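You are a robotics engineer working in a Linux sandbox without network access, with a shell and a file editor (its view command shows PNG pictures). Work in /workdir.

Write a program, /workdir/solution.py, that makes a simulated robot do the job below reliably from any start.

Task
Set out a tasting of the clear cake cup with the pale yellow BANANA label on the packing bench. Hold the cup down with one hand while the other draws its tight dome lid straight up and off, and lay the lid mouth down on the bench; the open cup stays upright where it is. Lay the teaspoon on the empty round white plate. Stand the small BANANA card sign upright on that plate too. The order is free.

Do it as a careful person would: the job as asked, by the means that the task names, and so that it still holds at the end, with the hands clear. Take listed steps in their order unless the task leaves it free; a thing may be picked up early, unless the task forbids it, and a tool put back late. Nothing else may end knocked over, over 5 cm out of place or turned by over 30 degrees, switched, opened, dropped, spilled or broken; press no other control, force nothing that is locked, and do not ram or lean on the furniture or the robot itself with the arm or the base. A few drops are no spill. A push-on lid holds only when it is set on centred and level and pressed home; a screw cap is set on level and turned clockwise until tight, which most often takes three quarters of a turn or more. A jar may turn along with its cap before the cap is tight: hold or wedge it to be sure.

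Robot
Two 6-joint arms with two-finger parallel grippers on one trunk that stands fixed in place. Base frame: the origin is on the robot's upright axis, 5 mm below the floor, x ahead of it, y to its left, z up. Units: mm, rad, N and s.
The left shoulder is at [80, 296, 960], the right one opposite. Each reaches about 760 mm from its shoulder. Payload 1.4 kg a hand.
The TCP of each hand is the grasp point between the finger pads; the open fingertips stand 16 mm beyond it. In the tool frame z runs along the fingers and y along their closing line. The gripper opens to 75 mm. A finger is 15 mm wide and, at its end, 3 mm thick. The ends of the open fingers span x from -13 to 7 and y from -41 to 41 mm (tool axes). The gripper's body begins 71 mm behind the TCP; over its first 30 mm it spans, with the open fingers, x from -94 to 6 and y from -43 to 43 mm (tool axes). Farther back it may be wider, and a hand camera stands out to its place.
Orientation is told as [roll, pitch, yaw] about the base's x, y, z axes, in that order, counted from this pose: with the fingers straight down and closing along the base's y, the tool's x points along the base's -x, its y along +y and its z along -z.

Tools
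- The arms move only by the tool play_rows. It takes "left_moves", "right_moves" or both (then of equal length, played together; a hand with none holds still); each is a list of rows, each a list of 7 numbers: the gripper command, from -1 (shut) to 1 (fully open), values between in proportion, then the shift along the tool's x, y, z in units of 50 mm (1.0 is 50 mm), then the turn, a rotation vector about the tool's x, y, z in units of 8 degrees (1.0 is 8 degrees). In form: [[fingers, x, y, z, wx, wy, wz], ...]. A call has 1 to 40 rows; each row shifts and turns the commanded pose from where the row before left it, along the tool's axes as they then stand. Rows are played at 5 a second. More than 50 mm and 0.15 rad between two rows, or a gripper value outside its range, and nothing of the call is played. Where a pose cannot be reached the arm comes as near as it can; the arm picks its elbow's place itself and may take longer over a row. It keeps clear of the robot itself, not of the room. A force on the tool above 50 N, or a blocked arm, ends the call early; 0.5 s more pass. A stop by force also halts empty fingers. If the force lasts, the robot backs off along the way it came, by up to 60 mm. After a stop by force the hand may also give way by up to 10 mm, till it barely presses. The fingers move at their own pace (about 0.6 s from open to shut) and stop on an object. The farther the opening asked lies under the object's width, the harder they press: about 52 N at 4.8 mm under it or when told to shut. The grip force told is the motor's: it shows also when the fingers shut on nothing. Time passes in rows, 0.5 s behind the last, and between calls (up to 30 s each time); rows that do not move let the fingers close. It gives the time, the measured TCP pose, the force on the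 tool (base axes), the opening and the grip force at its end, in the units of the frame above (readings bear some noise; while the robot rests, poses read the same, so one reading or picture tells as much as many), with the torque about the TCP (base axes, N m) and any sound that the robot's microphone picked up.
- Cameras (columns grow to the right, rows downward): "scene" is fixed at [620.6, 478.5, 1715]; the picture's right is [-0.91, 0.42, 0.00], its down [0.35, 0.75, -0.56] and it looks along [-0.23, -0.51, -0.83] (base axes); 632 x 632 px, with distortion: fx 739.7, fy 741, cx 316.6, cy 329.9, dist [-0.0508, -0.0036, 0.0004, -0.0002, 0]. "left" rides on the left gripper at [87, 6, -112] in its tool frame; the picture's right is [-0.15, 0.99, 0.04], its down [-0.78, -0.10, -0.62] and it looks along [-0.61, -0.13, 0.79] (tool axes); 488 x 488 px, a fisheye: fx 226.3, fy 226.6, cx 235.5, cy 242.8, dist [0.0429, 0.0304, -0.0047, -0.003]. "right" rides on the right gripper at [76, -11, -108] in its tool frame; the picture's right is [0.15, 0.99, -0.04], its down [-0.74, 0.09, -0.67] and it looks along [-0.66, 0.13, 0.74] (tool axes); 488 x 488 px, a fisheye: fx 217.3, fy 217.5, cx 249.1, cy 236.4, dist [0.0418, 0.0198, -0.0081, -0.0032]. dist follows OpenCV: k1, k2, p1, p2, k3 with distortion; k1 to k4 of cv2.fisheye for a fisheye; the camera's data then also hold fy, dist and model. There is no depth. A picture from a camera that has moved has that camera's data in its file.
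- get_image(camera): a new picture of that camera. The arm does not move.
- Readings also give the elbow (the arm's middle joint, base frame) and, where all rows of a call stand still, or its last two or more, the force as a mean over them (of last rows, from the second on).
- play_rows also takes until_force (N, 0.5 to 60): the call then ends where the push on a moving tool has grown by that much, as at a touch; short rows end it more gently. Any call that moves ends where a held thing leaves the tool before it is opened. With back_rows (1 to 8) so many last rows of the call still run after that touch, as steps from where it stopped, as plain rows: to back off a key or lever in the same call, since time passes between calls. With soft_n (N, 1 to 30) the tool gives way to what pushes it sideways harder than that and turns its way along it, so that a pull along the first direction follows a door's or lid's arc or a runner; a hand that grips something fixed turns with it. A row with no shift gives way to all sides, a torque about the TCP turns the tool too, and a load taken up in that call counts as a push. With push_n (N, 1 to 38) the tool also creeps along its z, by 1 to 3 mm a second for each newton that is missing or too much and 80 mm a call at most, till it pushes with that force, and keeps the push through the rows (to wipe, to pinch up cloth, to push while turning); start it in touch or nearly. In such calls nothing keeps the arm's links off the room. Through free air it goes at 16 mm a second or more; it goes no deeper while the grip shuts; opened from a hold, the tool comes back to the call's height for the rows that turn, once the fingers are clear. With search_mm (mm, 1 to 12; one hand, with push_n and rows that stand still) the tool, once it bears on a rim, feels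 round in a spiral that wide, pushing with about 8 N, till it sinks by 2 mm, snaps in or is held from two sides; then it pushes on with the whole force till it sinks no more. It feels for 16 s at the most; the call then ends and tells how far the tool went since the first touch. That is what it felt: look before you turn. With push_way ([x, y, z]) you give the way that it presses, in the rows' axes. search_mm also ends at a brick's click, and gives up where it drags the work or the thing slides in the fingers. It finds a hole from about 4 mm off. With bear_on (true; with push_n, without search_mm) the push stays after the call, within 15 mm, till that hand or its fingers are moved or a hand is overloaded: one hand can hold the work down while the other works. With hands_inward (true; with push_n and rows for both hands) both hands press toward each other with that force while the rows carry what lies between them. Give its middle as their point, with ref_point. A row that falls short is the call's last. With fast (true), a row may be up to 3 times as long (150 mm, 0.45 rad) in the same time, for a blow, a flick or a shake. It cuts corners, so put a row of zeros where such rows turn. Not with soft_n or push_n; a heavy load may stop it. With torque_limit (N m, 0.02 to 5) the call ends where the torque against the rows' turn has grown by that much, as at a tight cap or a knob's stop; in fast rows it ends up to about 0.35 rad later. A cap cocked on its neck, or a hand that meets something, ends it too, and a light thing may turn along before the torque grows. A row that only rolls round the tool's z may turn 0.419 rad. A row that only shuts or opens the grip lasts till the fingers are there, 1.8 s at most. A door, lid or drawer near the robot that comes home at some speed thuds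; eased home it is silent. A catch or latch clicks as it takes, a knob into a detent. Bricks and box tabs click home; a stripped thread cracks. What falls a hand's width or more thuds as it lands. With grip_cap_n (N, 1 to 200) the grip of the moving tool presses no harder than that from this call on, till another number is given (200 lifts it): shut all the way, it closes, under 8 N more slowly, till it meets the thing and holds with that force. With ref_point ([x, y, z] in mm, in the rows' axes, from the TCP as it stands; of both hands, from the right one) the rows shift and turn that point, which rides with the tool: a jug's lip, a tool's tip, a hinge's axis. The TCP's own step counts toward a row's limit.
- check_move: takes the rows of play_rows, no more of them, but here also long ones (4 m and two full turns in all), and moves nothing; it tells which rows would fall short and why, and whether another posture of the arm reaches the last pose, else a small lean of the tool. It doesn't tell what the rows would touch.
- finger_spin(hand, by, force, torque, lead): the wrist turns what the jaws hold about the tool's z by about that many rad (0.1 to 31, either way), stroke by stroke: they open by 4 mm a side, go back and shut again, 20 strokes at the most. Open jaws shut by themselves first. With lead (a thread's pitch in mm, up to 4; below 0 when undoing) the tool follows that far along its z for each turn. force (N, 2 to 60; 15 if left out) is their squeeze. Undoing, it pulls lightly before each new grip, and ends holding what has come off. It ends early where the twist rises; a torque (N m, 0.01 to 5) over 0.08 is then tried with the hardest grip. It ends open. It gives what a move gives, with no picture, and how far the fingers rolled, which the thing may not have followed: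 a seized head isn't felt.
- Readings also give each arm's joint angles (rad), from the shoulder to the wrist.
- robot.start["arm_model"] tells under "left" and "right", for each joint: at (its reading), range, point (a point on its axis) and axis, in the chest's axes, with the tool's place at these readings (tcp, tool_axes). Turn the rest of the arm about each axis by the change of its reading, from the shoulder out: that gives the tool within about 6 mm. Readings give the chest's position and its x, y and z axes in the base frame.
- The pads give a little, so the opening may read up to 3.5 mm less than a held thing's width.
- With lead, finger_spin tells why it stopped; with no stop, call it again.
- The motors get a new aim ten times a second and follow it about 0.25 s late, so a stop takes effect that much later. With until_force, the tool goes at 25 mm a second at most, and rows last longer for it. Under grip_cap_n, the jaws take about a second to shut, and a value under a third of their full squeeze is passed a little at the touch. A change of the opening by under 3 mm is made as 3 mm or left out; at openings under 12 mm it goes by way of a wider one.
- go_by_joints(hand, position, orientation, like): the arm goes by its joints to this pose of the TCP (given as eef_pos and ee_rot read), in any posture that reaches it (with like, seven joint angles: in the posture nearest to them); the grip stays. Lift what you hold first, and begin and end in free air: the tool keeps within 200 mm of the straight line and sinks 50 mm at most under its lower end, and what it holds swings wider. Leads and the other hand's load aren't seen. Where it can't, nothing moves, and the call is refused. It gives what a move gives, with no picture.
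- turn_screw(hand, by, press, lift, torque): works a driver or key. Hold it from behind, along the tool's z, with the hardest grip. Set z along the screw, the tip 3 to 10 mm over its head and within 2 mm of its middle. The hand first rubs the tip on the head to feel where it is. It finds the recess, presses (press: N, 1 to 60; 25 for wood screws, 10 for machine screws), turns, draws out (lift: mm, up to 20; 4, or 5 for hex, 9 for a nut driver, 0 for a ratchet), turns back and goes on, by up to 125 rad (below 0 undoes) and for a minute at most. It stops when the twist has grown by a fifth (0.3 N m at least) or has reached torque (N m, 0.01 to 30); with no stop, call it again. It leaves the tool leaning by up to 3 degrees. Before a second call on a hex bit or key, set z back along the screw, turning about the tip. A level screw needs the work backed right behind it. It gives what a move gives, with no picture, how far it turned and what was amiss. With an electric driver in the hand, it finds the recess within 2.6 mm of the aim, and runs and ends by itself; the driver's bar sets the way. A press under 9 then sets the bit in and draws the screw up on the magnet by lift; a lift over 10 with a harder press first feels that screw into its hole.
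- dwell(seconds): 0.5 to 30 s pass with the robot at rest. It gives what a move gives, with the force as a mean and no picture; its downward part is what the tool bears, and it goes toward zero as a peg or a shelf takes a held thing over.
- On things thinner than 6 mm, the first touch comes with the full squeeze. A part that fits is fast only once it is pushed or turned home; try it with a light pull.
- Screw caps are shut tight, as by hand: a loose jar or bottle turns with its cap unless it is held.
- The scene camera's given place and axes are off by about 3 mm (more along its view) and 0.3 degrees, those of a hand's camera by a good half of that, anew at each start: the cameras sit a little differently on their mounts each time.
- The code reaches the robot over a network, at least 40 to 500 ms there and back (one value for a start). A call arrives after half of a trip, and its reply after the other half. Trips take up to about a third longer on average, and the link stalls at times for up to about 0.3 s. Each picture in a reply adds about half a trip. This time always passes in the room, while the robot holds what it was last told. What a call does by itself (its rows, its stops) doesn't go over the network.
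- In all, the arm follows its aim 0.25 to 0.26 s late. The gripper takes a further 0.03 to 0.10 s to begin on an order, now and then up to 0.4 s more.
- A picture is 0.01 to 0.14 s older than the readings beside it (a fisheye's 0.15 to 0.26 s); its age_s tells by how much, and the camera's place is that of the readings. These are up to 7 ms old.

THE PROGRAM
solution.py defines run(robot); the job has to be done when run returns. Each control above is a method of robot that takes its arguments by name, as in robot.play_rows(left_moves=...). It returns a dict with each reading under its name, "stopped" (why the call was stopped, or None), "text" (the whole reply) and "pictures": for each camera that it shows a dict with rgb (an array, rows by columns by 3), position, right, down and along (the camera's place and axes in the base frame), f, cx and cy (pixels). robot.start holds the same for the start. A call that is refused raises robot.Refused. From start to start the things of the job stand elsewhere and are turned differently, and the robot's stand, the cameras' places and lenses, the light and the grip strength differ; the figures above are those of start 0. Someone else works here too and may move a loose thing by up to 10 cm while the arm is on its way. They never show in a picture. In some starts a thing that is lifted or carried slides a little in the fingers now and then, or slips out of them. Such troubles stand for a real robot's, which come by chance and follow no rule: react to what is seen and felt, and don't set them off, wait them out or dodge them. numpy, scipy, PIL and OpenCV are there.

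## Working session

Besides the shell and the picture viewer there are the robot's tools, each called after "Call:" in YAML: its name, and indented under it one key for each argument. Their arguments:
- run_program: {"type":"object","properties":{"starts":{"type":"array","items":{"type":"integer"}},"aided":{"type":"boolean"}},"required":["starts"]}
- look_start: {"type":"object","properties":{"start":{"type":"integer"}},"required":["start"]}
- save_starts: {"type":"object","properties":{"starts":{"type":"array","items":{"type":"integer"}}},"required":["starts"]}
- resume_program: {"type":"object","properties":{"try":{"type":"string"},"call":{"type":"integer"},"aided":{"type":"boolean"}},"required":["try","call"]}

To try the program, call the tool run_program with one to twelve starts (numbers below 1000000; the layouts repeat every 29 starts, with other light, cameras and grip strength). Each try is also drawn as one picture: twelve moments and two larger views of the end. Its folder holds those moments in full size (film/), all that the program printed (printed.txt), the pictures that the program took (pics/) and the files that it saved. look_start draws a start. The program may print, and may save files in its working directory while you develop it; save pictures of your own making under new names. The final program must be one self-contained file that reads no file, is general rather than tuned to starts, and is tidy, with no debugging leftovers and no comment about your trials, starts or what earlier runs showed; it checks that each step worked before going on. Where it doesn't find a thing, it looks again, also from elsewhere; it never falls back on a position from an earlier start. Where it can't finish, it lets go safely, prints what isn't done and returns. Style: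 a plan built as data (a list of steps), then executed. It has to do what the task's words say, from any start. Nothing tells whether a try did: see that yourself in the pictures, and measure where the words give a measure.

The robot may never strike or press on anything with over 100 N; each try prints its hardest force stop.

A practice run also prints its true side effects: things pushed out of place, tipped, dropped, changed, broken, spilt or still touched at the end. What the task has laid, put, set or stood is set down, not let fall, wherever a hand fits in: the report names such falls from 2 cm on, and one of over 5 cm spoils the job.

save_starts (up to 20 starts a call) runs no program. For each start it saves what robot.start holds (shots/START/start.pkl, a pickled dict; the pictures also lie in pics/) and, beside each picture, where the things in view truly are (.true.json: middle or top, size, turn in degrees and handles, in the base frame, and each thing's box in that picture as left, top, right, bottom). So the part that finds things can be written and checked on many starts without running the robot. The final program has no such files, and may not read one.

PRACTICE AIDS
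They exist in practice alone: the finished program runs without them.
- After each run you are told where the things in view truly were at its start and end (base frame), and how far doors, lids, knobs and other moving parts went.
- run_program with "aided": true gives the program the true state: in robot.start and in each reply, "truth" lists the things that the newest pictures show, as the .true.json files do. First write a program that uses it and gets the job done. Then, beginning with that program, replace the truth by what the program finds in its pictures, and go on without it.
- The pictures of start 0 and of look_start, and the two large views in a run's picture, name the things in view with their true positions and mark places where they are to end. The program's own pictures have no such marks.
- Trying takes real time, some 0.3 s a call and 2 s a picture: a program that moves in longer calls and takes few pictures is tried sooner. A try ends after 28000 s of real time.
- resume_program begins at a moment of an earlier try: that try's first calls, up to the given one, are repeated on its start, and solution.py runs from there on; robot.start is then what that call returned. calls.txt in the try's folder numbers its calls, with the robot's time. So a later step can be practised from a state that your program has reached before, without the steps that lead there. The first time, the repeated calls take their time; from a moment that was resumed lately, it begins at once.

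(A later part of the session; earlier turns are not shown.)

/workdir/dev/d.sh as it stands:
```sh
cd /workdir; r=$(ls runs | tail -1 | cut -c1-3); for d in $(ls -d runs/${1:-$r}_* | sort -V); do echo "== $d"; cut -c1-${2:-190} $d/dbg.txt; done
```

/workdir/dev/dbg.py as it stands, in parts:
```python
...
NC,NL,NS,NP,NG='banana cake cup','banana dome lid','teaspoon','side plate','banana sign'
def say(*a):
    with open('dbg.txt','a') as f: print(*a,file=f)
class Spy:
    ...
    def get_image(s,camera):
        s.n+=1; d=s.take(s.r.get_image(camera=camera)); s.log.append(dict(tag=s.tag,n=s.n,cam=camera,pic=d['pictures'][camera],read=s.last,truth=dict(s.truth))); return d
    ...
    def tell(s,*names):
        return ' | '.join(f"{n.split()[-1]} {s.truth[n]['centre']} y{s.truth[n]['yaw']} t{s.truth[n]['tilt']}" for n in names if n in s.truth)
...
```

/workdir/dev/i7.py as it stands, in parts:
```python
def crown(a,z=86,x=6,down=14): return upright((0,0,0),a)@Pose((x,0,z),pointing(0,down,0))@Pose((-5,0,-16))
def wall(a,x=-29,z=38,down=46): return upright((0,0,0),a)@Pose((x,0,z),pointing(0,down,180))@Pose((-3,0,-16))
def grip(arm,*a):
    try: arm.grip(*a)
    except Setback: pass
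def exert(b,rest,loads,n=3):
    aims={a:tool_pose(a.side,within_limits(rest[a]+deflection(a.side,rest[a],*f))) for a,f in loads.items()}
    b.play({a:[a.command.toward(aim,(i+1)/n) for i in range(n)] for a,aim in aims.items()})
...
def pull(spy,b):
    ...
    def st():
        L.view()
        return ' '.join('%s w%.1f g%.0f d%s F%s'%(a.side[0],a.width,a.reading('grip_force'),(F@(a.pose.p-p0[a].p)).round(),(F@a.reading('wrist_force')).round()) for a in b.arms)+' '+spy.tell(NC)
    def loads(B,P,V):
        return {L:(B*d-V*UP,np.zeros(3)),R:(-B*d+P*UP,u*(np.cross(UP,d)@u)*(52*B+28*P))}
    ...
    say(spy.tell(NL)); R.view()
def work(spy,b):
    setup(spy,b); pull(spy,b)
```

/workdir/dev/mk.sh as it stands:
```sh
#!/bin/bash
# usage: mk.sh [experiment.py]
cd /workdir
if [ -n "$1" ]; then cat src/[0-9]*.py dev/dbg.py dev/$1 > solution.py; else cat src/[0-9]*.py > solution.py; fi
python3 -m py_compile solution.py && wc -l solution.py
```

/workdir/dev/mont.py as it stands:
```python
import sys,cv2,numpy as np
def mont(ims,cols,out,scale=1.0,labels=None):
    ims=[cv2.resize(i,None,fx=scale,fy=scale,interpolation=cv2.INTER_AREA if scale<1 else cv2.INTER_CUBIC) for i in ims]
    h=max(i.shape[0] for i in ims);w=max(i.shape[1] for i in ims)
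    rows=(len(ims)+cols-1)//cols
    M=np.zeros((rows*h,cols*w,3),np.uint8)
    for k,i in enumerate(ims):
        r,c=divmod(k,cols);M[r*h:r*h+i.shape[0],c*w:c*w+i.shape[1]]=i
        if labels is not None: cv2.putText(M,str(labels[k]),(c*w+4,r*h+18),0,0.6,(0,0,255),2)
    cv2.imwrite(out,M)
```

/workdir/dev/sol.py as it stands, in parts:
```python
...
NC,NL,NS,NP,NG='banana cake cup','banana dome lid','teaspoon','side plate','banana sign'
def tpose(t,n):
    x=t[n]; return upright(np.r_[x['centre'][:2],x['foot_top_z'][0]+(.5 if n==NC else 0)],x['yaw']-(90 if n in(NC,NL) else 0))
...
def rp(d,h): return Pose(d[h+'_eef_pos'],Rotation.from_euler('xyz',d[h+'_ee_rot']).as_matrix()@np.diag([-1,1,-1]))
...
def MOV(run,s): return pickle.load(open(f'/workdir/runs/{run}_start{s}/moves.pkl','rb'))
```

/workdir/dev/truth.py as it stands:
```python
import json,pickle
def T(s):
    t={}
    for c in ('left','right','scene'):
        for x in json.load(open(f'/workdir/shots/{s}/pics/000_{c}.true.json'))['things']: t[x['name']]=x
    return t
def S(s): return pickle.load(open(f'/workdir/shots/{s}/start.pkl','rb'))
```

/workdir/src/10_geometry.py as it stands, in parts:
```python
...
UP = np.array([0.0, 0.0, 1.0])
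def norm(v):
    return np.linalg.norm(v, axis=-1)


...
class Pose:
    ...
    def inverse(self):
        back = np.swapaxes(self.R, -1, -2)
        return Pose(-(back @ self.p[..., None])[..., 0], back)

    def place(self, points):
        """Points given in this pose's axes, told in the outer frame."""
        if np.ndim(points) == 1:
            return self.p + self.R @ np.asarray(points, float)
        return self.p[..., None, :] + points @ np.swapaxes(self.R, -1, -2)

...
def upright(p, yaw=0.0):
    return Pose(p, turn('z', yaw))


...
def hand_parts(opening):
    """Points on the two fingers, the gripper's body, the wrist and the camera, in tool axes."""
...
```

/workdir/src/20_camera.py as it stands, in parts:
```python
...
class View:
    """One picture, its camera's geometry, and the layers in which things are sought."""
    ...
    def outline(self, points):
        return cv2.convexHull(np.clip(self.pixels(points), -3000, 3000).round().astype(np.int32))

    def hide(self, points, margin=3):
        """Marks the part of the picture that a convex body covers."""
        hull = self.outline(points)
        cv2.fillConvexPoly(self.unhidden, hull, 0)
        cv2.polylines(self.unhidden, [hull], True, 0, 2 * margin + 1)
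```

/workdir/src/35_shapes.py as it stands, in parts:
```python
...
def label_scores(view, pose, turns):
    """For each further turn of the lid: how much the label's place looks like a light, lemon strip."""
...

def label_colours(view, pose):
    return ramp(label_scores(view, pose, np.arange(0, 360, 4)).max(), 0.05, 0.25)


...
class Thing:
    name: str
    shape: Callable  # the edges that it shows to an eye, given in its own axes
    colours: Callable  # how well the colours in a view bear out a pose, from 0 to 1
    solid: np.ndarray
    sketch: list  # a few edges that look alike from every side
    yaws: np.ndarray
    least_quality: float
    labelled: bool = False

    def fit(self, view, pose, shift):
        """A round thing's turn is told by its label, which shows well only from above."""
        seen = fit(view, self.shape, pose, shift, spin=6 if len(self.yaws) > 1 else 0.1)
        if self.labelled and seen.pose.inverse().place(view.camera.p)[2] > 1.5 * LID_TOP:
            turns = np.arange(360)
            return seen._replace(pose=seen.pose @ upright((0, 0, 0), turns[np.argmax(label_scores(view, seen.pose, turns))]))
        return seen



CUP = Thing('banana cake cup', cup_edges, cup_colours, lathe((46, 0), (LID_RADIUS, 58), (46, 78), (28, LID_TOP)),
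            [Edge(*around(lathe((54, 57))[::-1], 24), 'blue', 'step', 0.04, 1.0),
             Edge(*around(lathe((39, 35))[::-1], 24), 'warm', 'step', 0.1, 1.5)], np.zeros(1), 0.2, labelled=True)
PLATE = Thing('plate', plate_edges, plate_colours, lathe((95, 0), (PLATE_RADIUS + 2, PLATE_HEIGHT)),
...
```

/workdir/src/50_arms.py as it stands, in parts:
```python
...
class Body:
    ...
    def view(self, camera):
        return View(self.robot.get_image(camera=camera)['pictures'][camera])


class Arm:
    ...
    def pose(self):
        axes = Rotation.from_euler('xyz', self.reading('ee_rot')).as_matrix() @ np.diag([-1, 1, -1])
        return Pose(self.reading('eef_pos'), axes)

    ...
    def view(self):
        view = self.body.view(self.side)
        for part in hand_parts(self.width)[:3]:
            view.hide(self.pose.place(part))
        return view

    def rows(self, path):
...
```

View /workdir/dev/z.png

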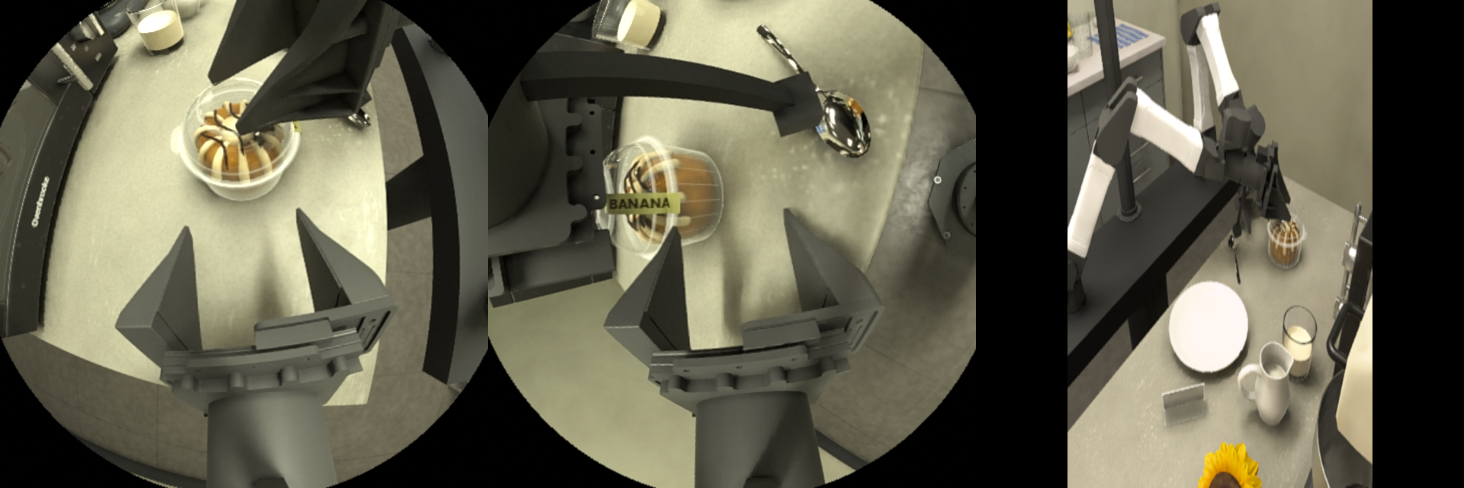

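```bash
cd /workdir && python3 - <<'E'
import re
s=open('src/35_shapes.py').read()
a=s.index("    labelled: bool = False\n"); b=s.index("CUP = Thing(")
s=s[:a]+'''
    def fit(self, view, pose, shift):
        return fit(view, self.shape, pose, shift, spin=6 if len(self.yaws) > 1 else 0.1)


'''+s[b:]
s=s.replace(", 0.2, labelled=True)",", 0.2)")
s=s.replace('''def label_colours(view, pose):''','''def turned_to_label(view, pose, turns=np.arange(360)):
    return pose @ upright((0, 0, 0), turns[np.argmax(label_scores(view, pose, turns))])


def label_colours(view, pose):''')
open('src/35_shapes.py','w').write(s)
s=open('src/50_arms.py').read()
s=s.replace('''        return View(self.robot.get_image(camera=camera)['pictures'][camera])
''','''        view = View(self.robot.get_image(camera=camera)['pictures'][camera])
        for arm in self.arms:
            own = arm.side == camera
            for part in hand_parts(arm.width)[:3 if own else None]:
                view.hide(arm.pose.place(part), 3 if own else 8)
        return view
''').replace('''        view = self.body.view(self.side)
        for part in hand_parts(self.width)[:3]:
            view.hide(self.pose.place(part))
        return view
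''','''        return self.body.view(self.side)
''')
open('src/50_arms.py','w').write(s)
s=open('src/20_camera.py').read()
s=s.replace('''        hull = self.outline(points)
        cv2.fillConvexPoly(self.unhidden, hull, 0)
        cv2.polylines(self.unhidden, [hull], True, 0, 2 * margin + 1)
''','''        if np.max((points - self.camera.p) @ self.camera.R[:, 2]) > 0:
            hull = self.outline(points)
            cv2.fillConvexPoly(self.unhidden, hull, 0)
            cv2.polylines(self.unhidden, [hull], True, 0, 2 * margin + 1)
''')
open('src/20_camera.py','w').write(s)
E
bash dev/mk.sh i7.py
```

```text
1191 solution.py
```

Call:
run_program:
  starts: [7]
  aided: true

```text
start 7: the program ran to its end; ended at 70 s after 61 calls; force stops 0; side effects: the hand isn't clear of cup banana/cap; cup banana was moved or tipped; picture: runs/034_start7/film.png
truly, at the start (base frame, mm): banana cake cup middle [511.0, 146.0, 938.0], turned -79.0 degrees; teaspoon middle [409.0, 35.0, 917.0], turned 135.0 degrees; side plate middle [460.0, -155.0, 920.0], turned 89.0 degrees; banana sign middle [514.0, -306.0, 935.0], turned -132.0 degrees; banana dome lid middle [511.0, 146.0, 984.0], turned -79.0 degrees; small banana cake middle [511.0, 146.0, 944.0], turned -51.0 degrees; carrot dome lid middle [595.0, -594.0, 984.0], turned -57.0 degrees; small carrot cake middle [595.0, -594.0, 944.0], turned -130.0 degrees; carrot cake cup middle [595.0, -594.0, 938.0], turned -57.0 degrees
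truly, at the end (base frame, mm): banana cake cup middle [519.0, 99.0, 938.0], turned -96.0 degrees; teaspoon middle [409.0, 35.0, 917.0], turned 135.0 degrees; side plate middle [460.0, -155.0, 920.0], turned 89.0 degrees; banana sign middle [514.0, -306.0, 935.0], turned -132.0 degrees; banana dome lid middle [512.0, 159.0, 980.0], turned -79.0 degrees; small banana cake middle [518.0, 99.0, 944.0], turned -68.0 degrees; microwave door middle [768.0, 214.0, 1051.0], turned to 0.0 degrees (shut 0.0, open 100.0); microwave timer dial middle [738.0, -15.0, 1007.0], turned to 0.0 degrees (shut 0.0, open 300.0); glass of glaze middle [668.0, -82.0, 952.0], turned 67.0 degrees; microwave power dial middle [738.0, -15.0, 1104.0], turned to 180.0 degrees (shut 0.0, open 180.0); cream jug middle [648.0, -198.0, 960.0], turned -138.0 degrees; microwave turntable middle [934.0, 204.0, 958.0], turned to 0.0 degrees (shut 0.0, open 90.0)
truly, parts that move: microwave door turns from 0 (shut) to 100 (open) degrees: 0 at the start, 0 to 0 on the way, 0 at the end; microwave timer dial turns from 0 (shut) to 300 (open) degrees: 0 at the start, 0 to 0 on the way, 0 at the end; microwave power dial turns from 0 (shut) to 180 (open) degrees: 180 at the start, 180 to 180 on the way, 180 at the end; microwave turntable turns from 0 (shut) to 90 (open) degrees: 0 at the start, 0 to 0 on the way, 0 at the end
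```

```bash
cd /workdir && bash dev/d.sh
```

```text
== runs/034_start7
crown 58.0 54.0
hold [-0.1 -1.1  0. ] cup [513.0, 145.0, 938.0] y-79.0 t0 call 42
brace l w75.0 g0 d[ 3.  0. -1.] F[-7. -0.  0.] r w54.0 g55 d[-3. -2.  1.] F[4. 2. 2.] cup [514.0, 144.0, 938.0] y-80.0 t0
squeeze l w71.5 g2 d[ 3.  1. -2.] F[-6.  1.  1.] r w54.0 g55 d[-2. -2.  1.] F[ 6. -0.  2.] cup [515.0, 142.0, 938.0] y-80.0 t0
1.0 l w71.5 g2 d[ 3.  1. -4.] F[-7.  0.  2.] r w54.0 g56 d[-2. -2.  2.] F[ 6. -2.  0.] cup [514.0, 142.0, 938.0] y-80.0 t0
2.0 l w71.5 g2 d[ 4.  1. -4.] F[-8.  1.  2.] r w54.0 g55 d[-2. -2.  2.] F[ 8. -1. -1.] cup [514.0, 142.0, 938.0] y-80.0 t0
3.0 l w69.0 g8 d[ 4.  1. -5.] F[-9.  0.  2.] r w54.0 g55 d[-2. -2.  3.] F[10. -2. -2.] cup [514.0, 142.0, 938.0] y-80.0 t0
4.0 l w71.5 g3 d[ 4.  0. -9.] F[-7.  0.  2.] r w54.0 g56 d[-3. -2.  4.] F[ 7. -2. -2.] cup [514.0, 142.0, 938.0] y-80.0 t1
5.0 l w71.5 g4 d[ 5.  0. -9.] F[-8.  4.  4.] r w54.0 g56 d[-4. -2.  4.] F[11. -3. -4.] cup [514.0, 142.0, 938.0] y-80.0 t1
6.0 l w71.5 g4 d[ 5.  0. -9.] F[-10.  -0.   5.] r w54.0 g55 d[-4. -2.  5.] F[ 9.  2. -2.] cup [514.0, 142.0, 938.0] y-80.0 t1
7.0 l w71.5 g4 d[  5.  -0. -10.] F[-10.  -2.   3.] r w54.0 g55 d[-4. -2.  5.] F[10.  1. -3.] cup [513.0, 142.0, 938.0] y-80.0 t1
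   ! 61 stopped in row 3 (left hand): the held thing left the tool; the commanded pose is now the measured one [('heard', 'pop'), ('stopped in row 3 (left hand)', 'the held thing left the to
SETBACK a move was stopped: stopped in row 3 (left hand): the held thing left the tool; the commanded pose is now the measured one
```

```bash
cd /workdir && cat > dev/i3.py <<'E'
import sys; sys.path.insert(0,'dev')
from sol import *
M=MOV('034',7); c=tpose(TR(7),NC)
for k,r in M[-3:]:
    h=rp(r,'left'); R=rp(r,'right'); f=upright(c.p,-79).inverse()
    print((f@h).place(np.array([3,0,16.])),(f@R).place(np.array([5,0,16.])),np.degrees(R.R[2,1]).round(1),r['left_width'],r['right_width'],r['left_wrist_force'],r['right_wrist_force'],r['right_wrist_torque'],r['time'])
im=cv2.imread('runs/034_start7/film.png'); cv2.imwrite('dev/z.png',im[400:])
E
python3 dev/i3.py; ls runs/034_start7/film
```

```text
[-18.1  -2.9  22.7] [-4.3  7.6 99.8] 4.5 71.5 54.0 [-2.2, 9.5, 5.0] [4.3, -8.4, -2.5] [-0.78, -0.1, -0.11] 65.7
[-17.9  -3.1  22.1] [ -4.7   7.5 100.5] 4.5 71.5 54.0 [-3.7, 9.5, 3.4] [3.5, -9.1, -3.4] [-0.76, -0.09, -0.07] 67.5
[-20.9  -4.4   9.8] [ -2.8   7.3 108.8] 3.4 71.0 40.5 [1.0, 0.1, -0.8] [-0.9, -1.5, -0.1] [-0.06, -0.02, -0.05] 69.8
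00_0s.png
01_9s.png
02_15s.png
03_22s.png
04_29s.png
05_35s.png
06_46s.png
07_52s.png
08_58s.png
09_64s.png
10_70s.png
11_70s.png
```

View /workdir/dev/z.png

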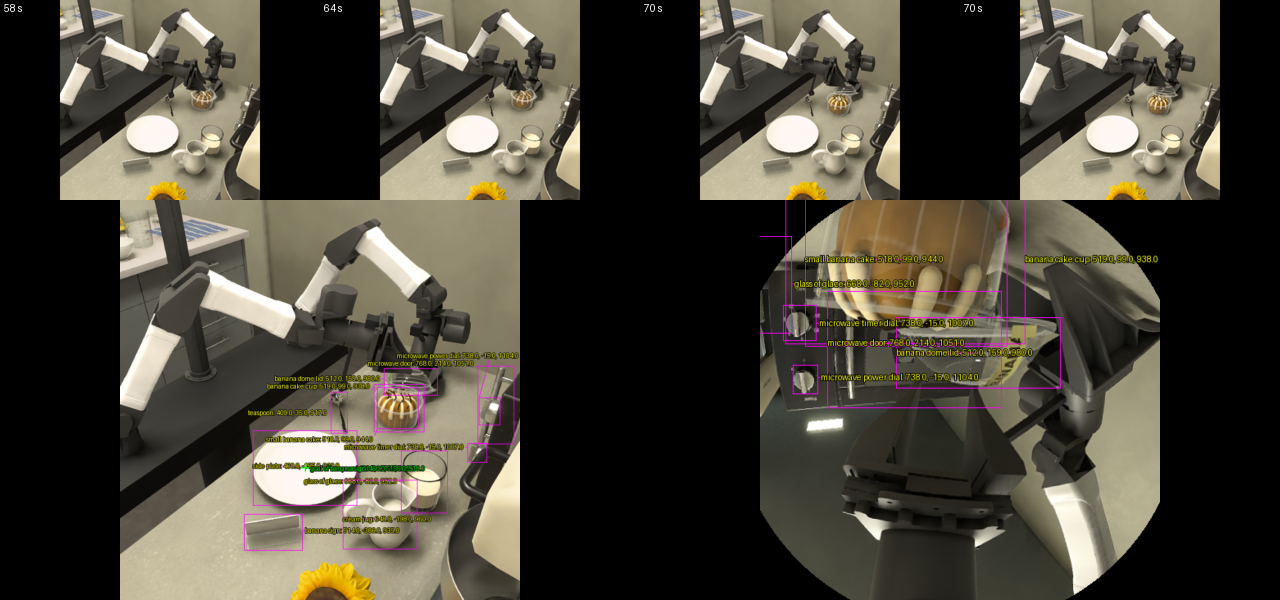

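```bash
cd /workdir && python3 - <<'E'
s=open('dev/i7.py').read()
a=s.index("    def loads(B,P,V)"); b=s.index("def work(")
s=s[:a]+'''    def loads(B,P):
        return {L:(max(B-2,0)*d-0.7*P*UP,np.zeros(3)),R:(-B*d+P*UP,u*(np.cross(UP,d)@u)*(52*B+28*P))}
    B,P=3,0
    exert(b,rest,loads(B,P),6); say('brace',st())
    grip(L,64,5); say('squeeze',st())
    gap=lambda: R.pose.p[2]-L.pose.p[2]-L.width
    g=gap()
    for i in range(50):
        slip=gap()-g; g=gap()
        if slip>1.5: B+=1
        else: P+=0.5
        try: exert(b,rest,loads(B,P),2)
        except Setback: pass
        pop=b.readings.get('heard'); say(B,P,st())
        if pop or R.width<48: break
    say(spy.tell(NL)); R.view()
'''+s[b:]
s=s.replace("z=38,down=46","z=42,down=46")
open('dev/i7.py','w').write(s)
E
bash dev/mk.sh i7.py
```

```text
1199 solution.py
```

Call:
run_program:
  starts: [7]
  aided: true

```text
start 7: the program ran to its end; ended at 78 s after 76 calls; force stops 0; side effects: cup banana/cap is still touched; picture: runs/035_start7/film.png
truly, at the start (base frame, mm): banana cake cup middle [511.0, 146.0, 938.0], turned -79.0 degrees; teaspoon middle [409.0, 35.0, 917.0], turned 135.0 degrees; side plate middle [460.0, -155.0, 920.0], turned 89.0 degrees; banana sign middle [514.0, -306.0, 935.0], turned -132.0 degrees; banana dome lid middle [511.0, 146.0, 984.0], turned -79.0 degrees; small banana cake middle [511.0, 146.0, 944.0], turned -51.0 degrees; carrot dome lid middle [595.0, -594.0, 984.0], turned -57.0 degrees; small carrot cake middle [595.0, -594.0, 944.0], turned -130.0 degrees; carrot cake cup middle [595.0, -594.0, 938.0], turned -57.0 degrees
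truly, at the end (base frame, mm): banana cake cup middle [506.0, 138.0, 938.0], turned -75.0 degrees; teaspoon middle [409.0, 35.0, 917.0], turned 135.0 degrees; side plate middle [460.0, -155.0, 920.0], turned 89.0 degrees; banana sign middle [514.0, -306.0, 935.0], turned -132.0 degrees; banana dome lid middle [518.0, 168.0, 1065.0], turned -78.0 degrees; small banana cake middle [506.0, 137.0, 944.0], turned -49.0 degrees; microwave door middle [768.0, 214.0, 1051.0], turned to 0.0 degrees (shut 0.0, open 100.0); microwave power dial middle [738.0, -15.0, 1104.0], turned to 180.0 degrees (shut 0.0, open 180.0); microwave timer dial middle [738.0, -15.0, 1007.0], turned to 0.0 degrees (shut 0.0, open 300.0); glass of glaze middle [668.0, -82.0, 952.0], turned 67.0 degrees; cream jug middle [648.0, -198.0, 960.0], turned -138.0 degrees; microwave turntable middle [934.0, 204.0, 958.0], turned to 0.0 degrees (shut 0.0, open 90.0)
truly, parts that move: microwave door turns from 0 (shut) to 100 (open) degrees: 0 at the start, 0 to 0 on the way, 0 at the end; microwave timer dial turns from 0 (shut) to 300 (open) degrees: 0 at the start, 0 to 0 on the way, 0 at the end; microwave power dial turns from 0 (shut) to 180 (open) degrees: 180 at the start, 180 to 180 on the way, 180 at the end; microwave turntable turns from 0 (shut) to 90 (open) degrees: 0 at the start, 0 to 0 on the way, 0 at the end
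```

```bash
cd /workdir && bash dev/d.sh
```

```text
== runs/035_start7
crown 55.0 54.0
hold [-0.7 -0.9 -1.5] cup [513.0, 146.0, 938.0] y-80.0 t0 call 29
brace l w75.0 g0 d[1. 0. 0.] F[-2.  0. -2.] r w54.0 g54 d[-4. -2.  1.] F[0. 3. 4.] cup [513.0, 147.0, 938.0] y-80.0 t0
squeeze l w72.0 g6 d[0. 1. 0.] F[-3.  5.  0.] r w54.0 g54 d[-3. -2.  0.] F[2. 1. 3.] cup [514.0, 145.0, 938.0] y-79.0 t0
3 0.5 l w72.0 g5 d[0. 1. 0.] F[-2.  6.  0.] r w54.0 g54 d[-3. -2.  1.] F[ 4. -2.  1.] cup [514.0, 145.0, 938.0] y-79.0 t0
3 1.0 l w72.0 g5 d[0. 1. 0.] F[-2.  6.  1.] r w54.0 g54 d[-3. -2.  1.] F[ 2. -1.  1.] cup [514.0, 145.0, 938.0] y-79.0 t0
3 1.5 l w72.0 g5 d[ 0.  1. -0.] F[-2.  4. -0.] r w54.0 g54 d[-3. -2.  1.] F[1. 1. 1.] cup [514.0, 145.0, 938.0] y-79.0 t0
3 2.0 l w72.0 g5 d[ 0.  1. -0.] F[-3.  3.  1.] r w54.0 g54 d[-2. -1.  2.] F[ 2. -1.  0.] cup [514.0, 145.0, 938.0] y-79.0 t0
3 2.5 l w71.8 g5 d[ 0.  1. -0.] F[-2.  4.  1.] r w54.0 g54 d[-2. -1.  2.] F[ 5. -4. -1.] cup [514.0, 145.0, 938.0] y-79.0 t0
3 3.0 l w71.8 g5 d[ 0.  0. -0.] F[-2.  2.  0.] r w54.0 g53 d[-2. -1.  2.] F[ 1. -1. -1.] cup [514.0, 145.0, 938.0] y-79.0 t0
3 3.5 l w71.8 g5 d[ 0.  0. -1.] F[-3.  1.  1.] r w54.0 g54 d[-2. -1.  2.] F[ 2.  0. -1.] cup [514.0, 145.0, 938.0] y-79.0 t0
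3 4.0 l w71.8 g4 d[ 0.  0. -1.] F[-3.  4.  2.] r w54.0 g54 d[-2. -1.  2.] F[ 4. -5. -2.] cup [514.0, 145.0, 938.0] y-79.0 t0
3 4.5 l w71.8 g5 d[ 0.  0. -1.] F[-3.  3.  2.] r w54.0 g54 d[-2. -1.  2.] F[ 5. -4. -2.] cup [514.0, 145.0, 938.0] y-79.0 t0
3 5.0 l w71.8 g4 d[ 0.  0. -1.] F[-2.  4.  2.] r w54.0 g54 d[-2. -1.  3.] F[ 3. -2. -3.] cup [514.0, 145.0, 938.0] y-79.0 t0
3 5.5 l w71.8 g5 d[ 0.  0. -1.] F[-4.  6.  2.] r w54.0 g53 d[-2. -1.  3.] F[ 5. -3. -4.] cup [514.0, 145.0, 938.0] y-79.0 t0
3 6.0 l w71.8 g5 d[-0.  0. -1.] F[-3. -3.  2.] r w54.0 g54 d[-2. -1.  3.] F[ 6. -5. -5.] cup [514.0, 145.0, 938.0] y-79.0 t0
3 6.5 l w71.8 g5 d[-0.  0. -1.] F[-2.  3.  4.] r w54.0 g54 d[-2. -1.  4.] F[ 3. -1. -4.] cup [514.0, 145.0, 938.0] y-79.0 t0
3 7.0 l w71.8 g5 d[-0.  0. -1.] F[-2.  3.  3.] r w54.0 g54 d[-2. -1.  4.] F[ 2. -1. -4.] cup [514.0, 145.0, 938.0] y-79.0 t0
3 7.5 l w71.8 g4 d[-0.  0. -1.] F[-3.  4.  3.] r w54.0 g54 d[-2. -1.  4.] F[ 3. -1. -4.] cup [514.0, 145.0, 938.0] y-79.0 t0
3 8.0 l w71.8 g4 d[-0. -0. -1.] F[-3.  2.  3.] r w54.0 g54 d[-2. -1.  4.] F[ 5. -2. -6.] cup [514.0, 145.0, 938.0] y-79.0 t0
3 8.5 l w71.8 g5 d[-0. -0. -1.] F[-2.  1.  3.] r w54.0 g54 d[-2. -1.  4.] F[ 4. -2. -6.] cup [514.0, 145.0, 938.0] y-79.0 t0
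3 9.0 l w71.8 g4 d[-0. -0. -1.] F[-4.  3.  4.] r w54.0 g54 d[-2. -1.  5.] F[ 4. -3. -5.] cup [514.0, 145.0, 938.0] y-79.0 t0
3 9.5 l w71.8 g4 d[-0. -0. -1.] F[-3.  4.  5.] r w54.0 g54 d[-2. -1.  5.] F[ 3. -0. -6.] cup [514.0, 145.0, 938.0] y-79.0 t0
3 10.0 l w71.8 g5 d[-0. -0. -1.] F[-3.  3.  5.] r w54.0 g54 d[-2. -1.  5.] F[ 4. -2. -8.] cup [514.0, 145.0, 938.0] y-79.0 t0
   ! 74 stopped in row 2 (left hand): the held thing left the tool; the commanded pose is now the measured one [('heard', 'pop'), ('stopped in row 2 (left hand)', 'the held thing left the to
3 10.5 l w64.0 g0 d[ -3. -10. -16.] F[ 0.  0. -1.] r w54.0 g54 d[-17.   5.  80.] F[-1.  0.  0.] cup [506.0, 138.0, 938.0] y-75.0 t0
lid [518.0, 168.0, 1065.0] y-78.0 t11
```

```bash
cd /workdir && cat > dev/i8.py <<'E'
import sys; sys.path.insert(0,'dev')
from sol import *
for side in('left','right'):
    c=np.array([rp(ST(s),side).inverse().place(np.array(ST(s)['pictures'][side]['position'])) for s in range(29)])
    print(side,c.min(0),c.mean(0),c.max(0))
print(sorted(round(norm(tpose(TR(s),NC).p-tpose(TR(s),NP).p)) for s in range(29)))
print({n:np.unique([TR(s)[n]['size'] for s in range(29) if n in TR(s)],axis=0).tolist() for n in(NP,NS,NG)})
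E
python3 dev/i8.py
```

```text
left [  77.1    2.5 -112.1] [  82.6    7.4 -109.7] [  87.6   13.2 -106.2]
right [  74.8  -13.6 -112.5] [  80.4   -8.2 -109.4] [  86.1   -2.3 -106.6]
[276, 280, 293, 298, 305, 306, 308, 313, 314, 318, 321, 323, 327, 332, 341, 348, 353, 353, 356, 364, 371, 371, 376, 378, 379, 381, 391, 402, 451]
{'side plate': [[200.0, 197.0, 20.0]], 'teaspoon': [[140.0, 29.0, 14.0]], 'banana sign': [[85.0, 28.0, 48.0], [86.0, 28.0, 48.0], [87.0, 28.0, 49.0], [88.0, 29.0, 49.0], [89.0, 29.0, 50.0], [90.0, 29.0, 50.0], [91.0, 30.0, 51.0], [92.0, 30.0, 51.0]]}
```

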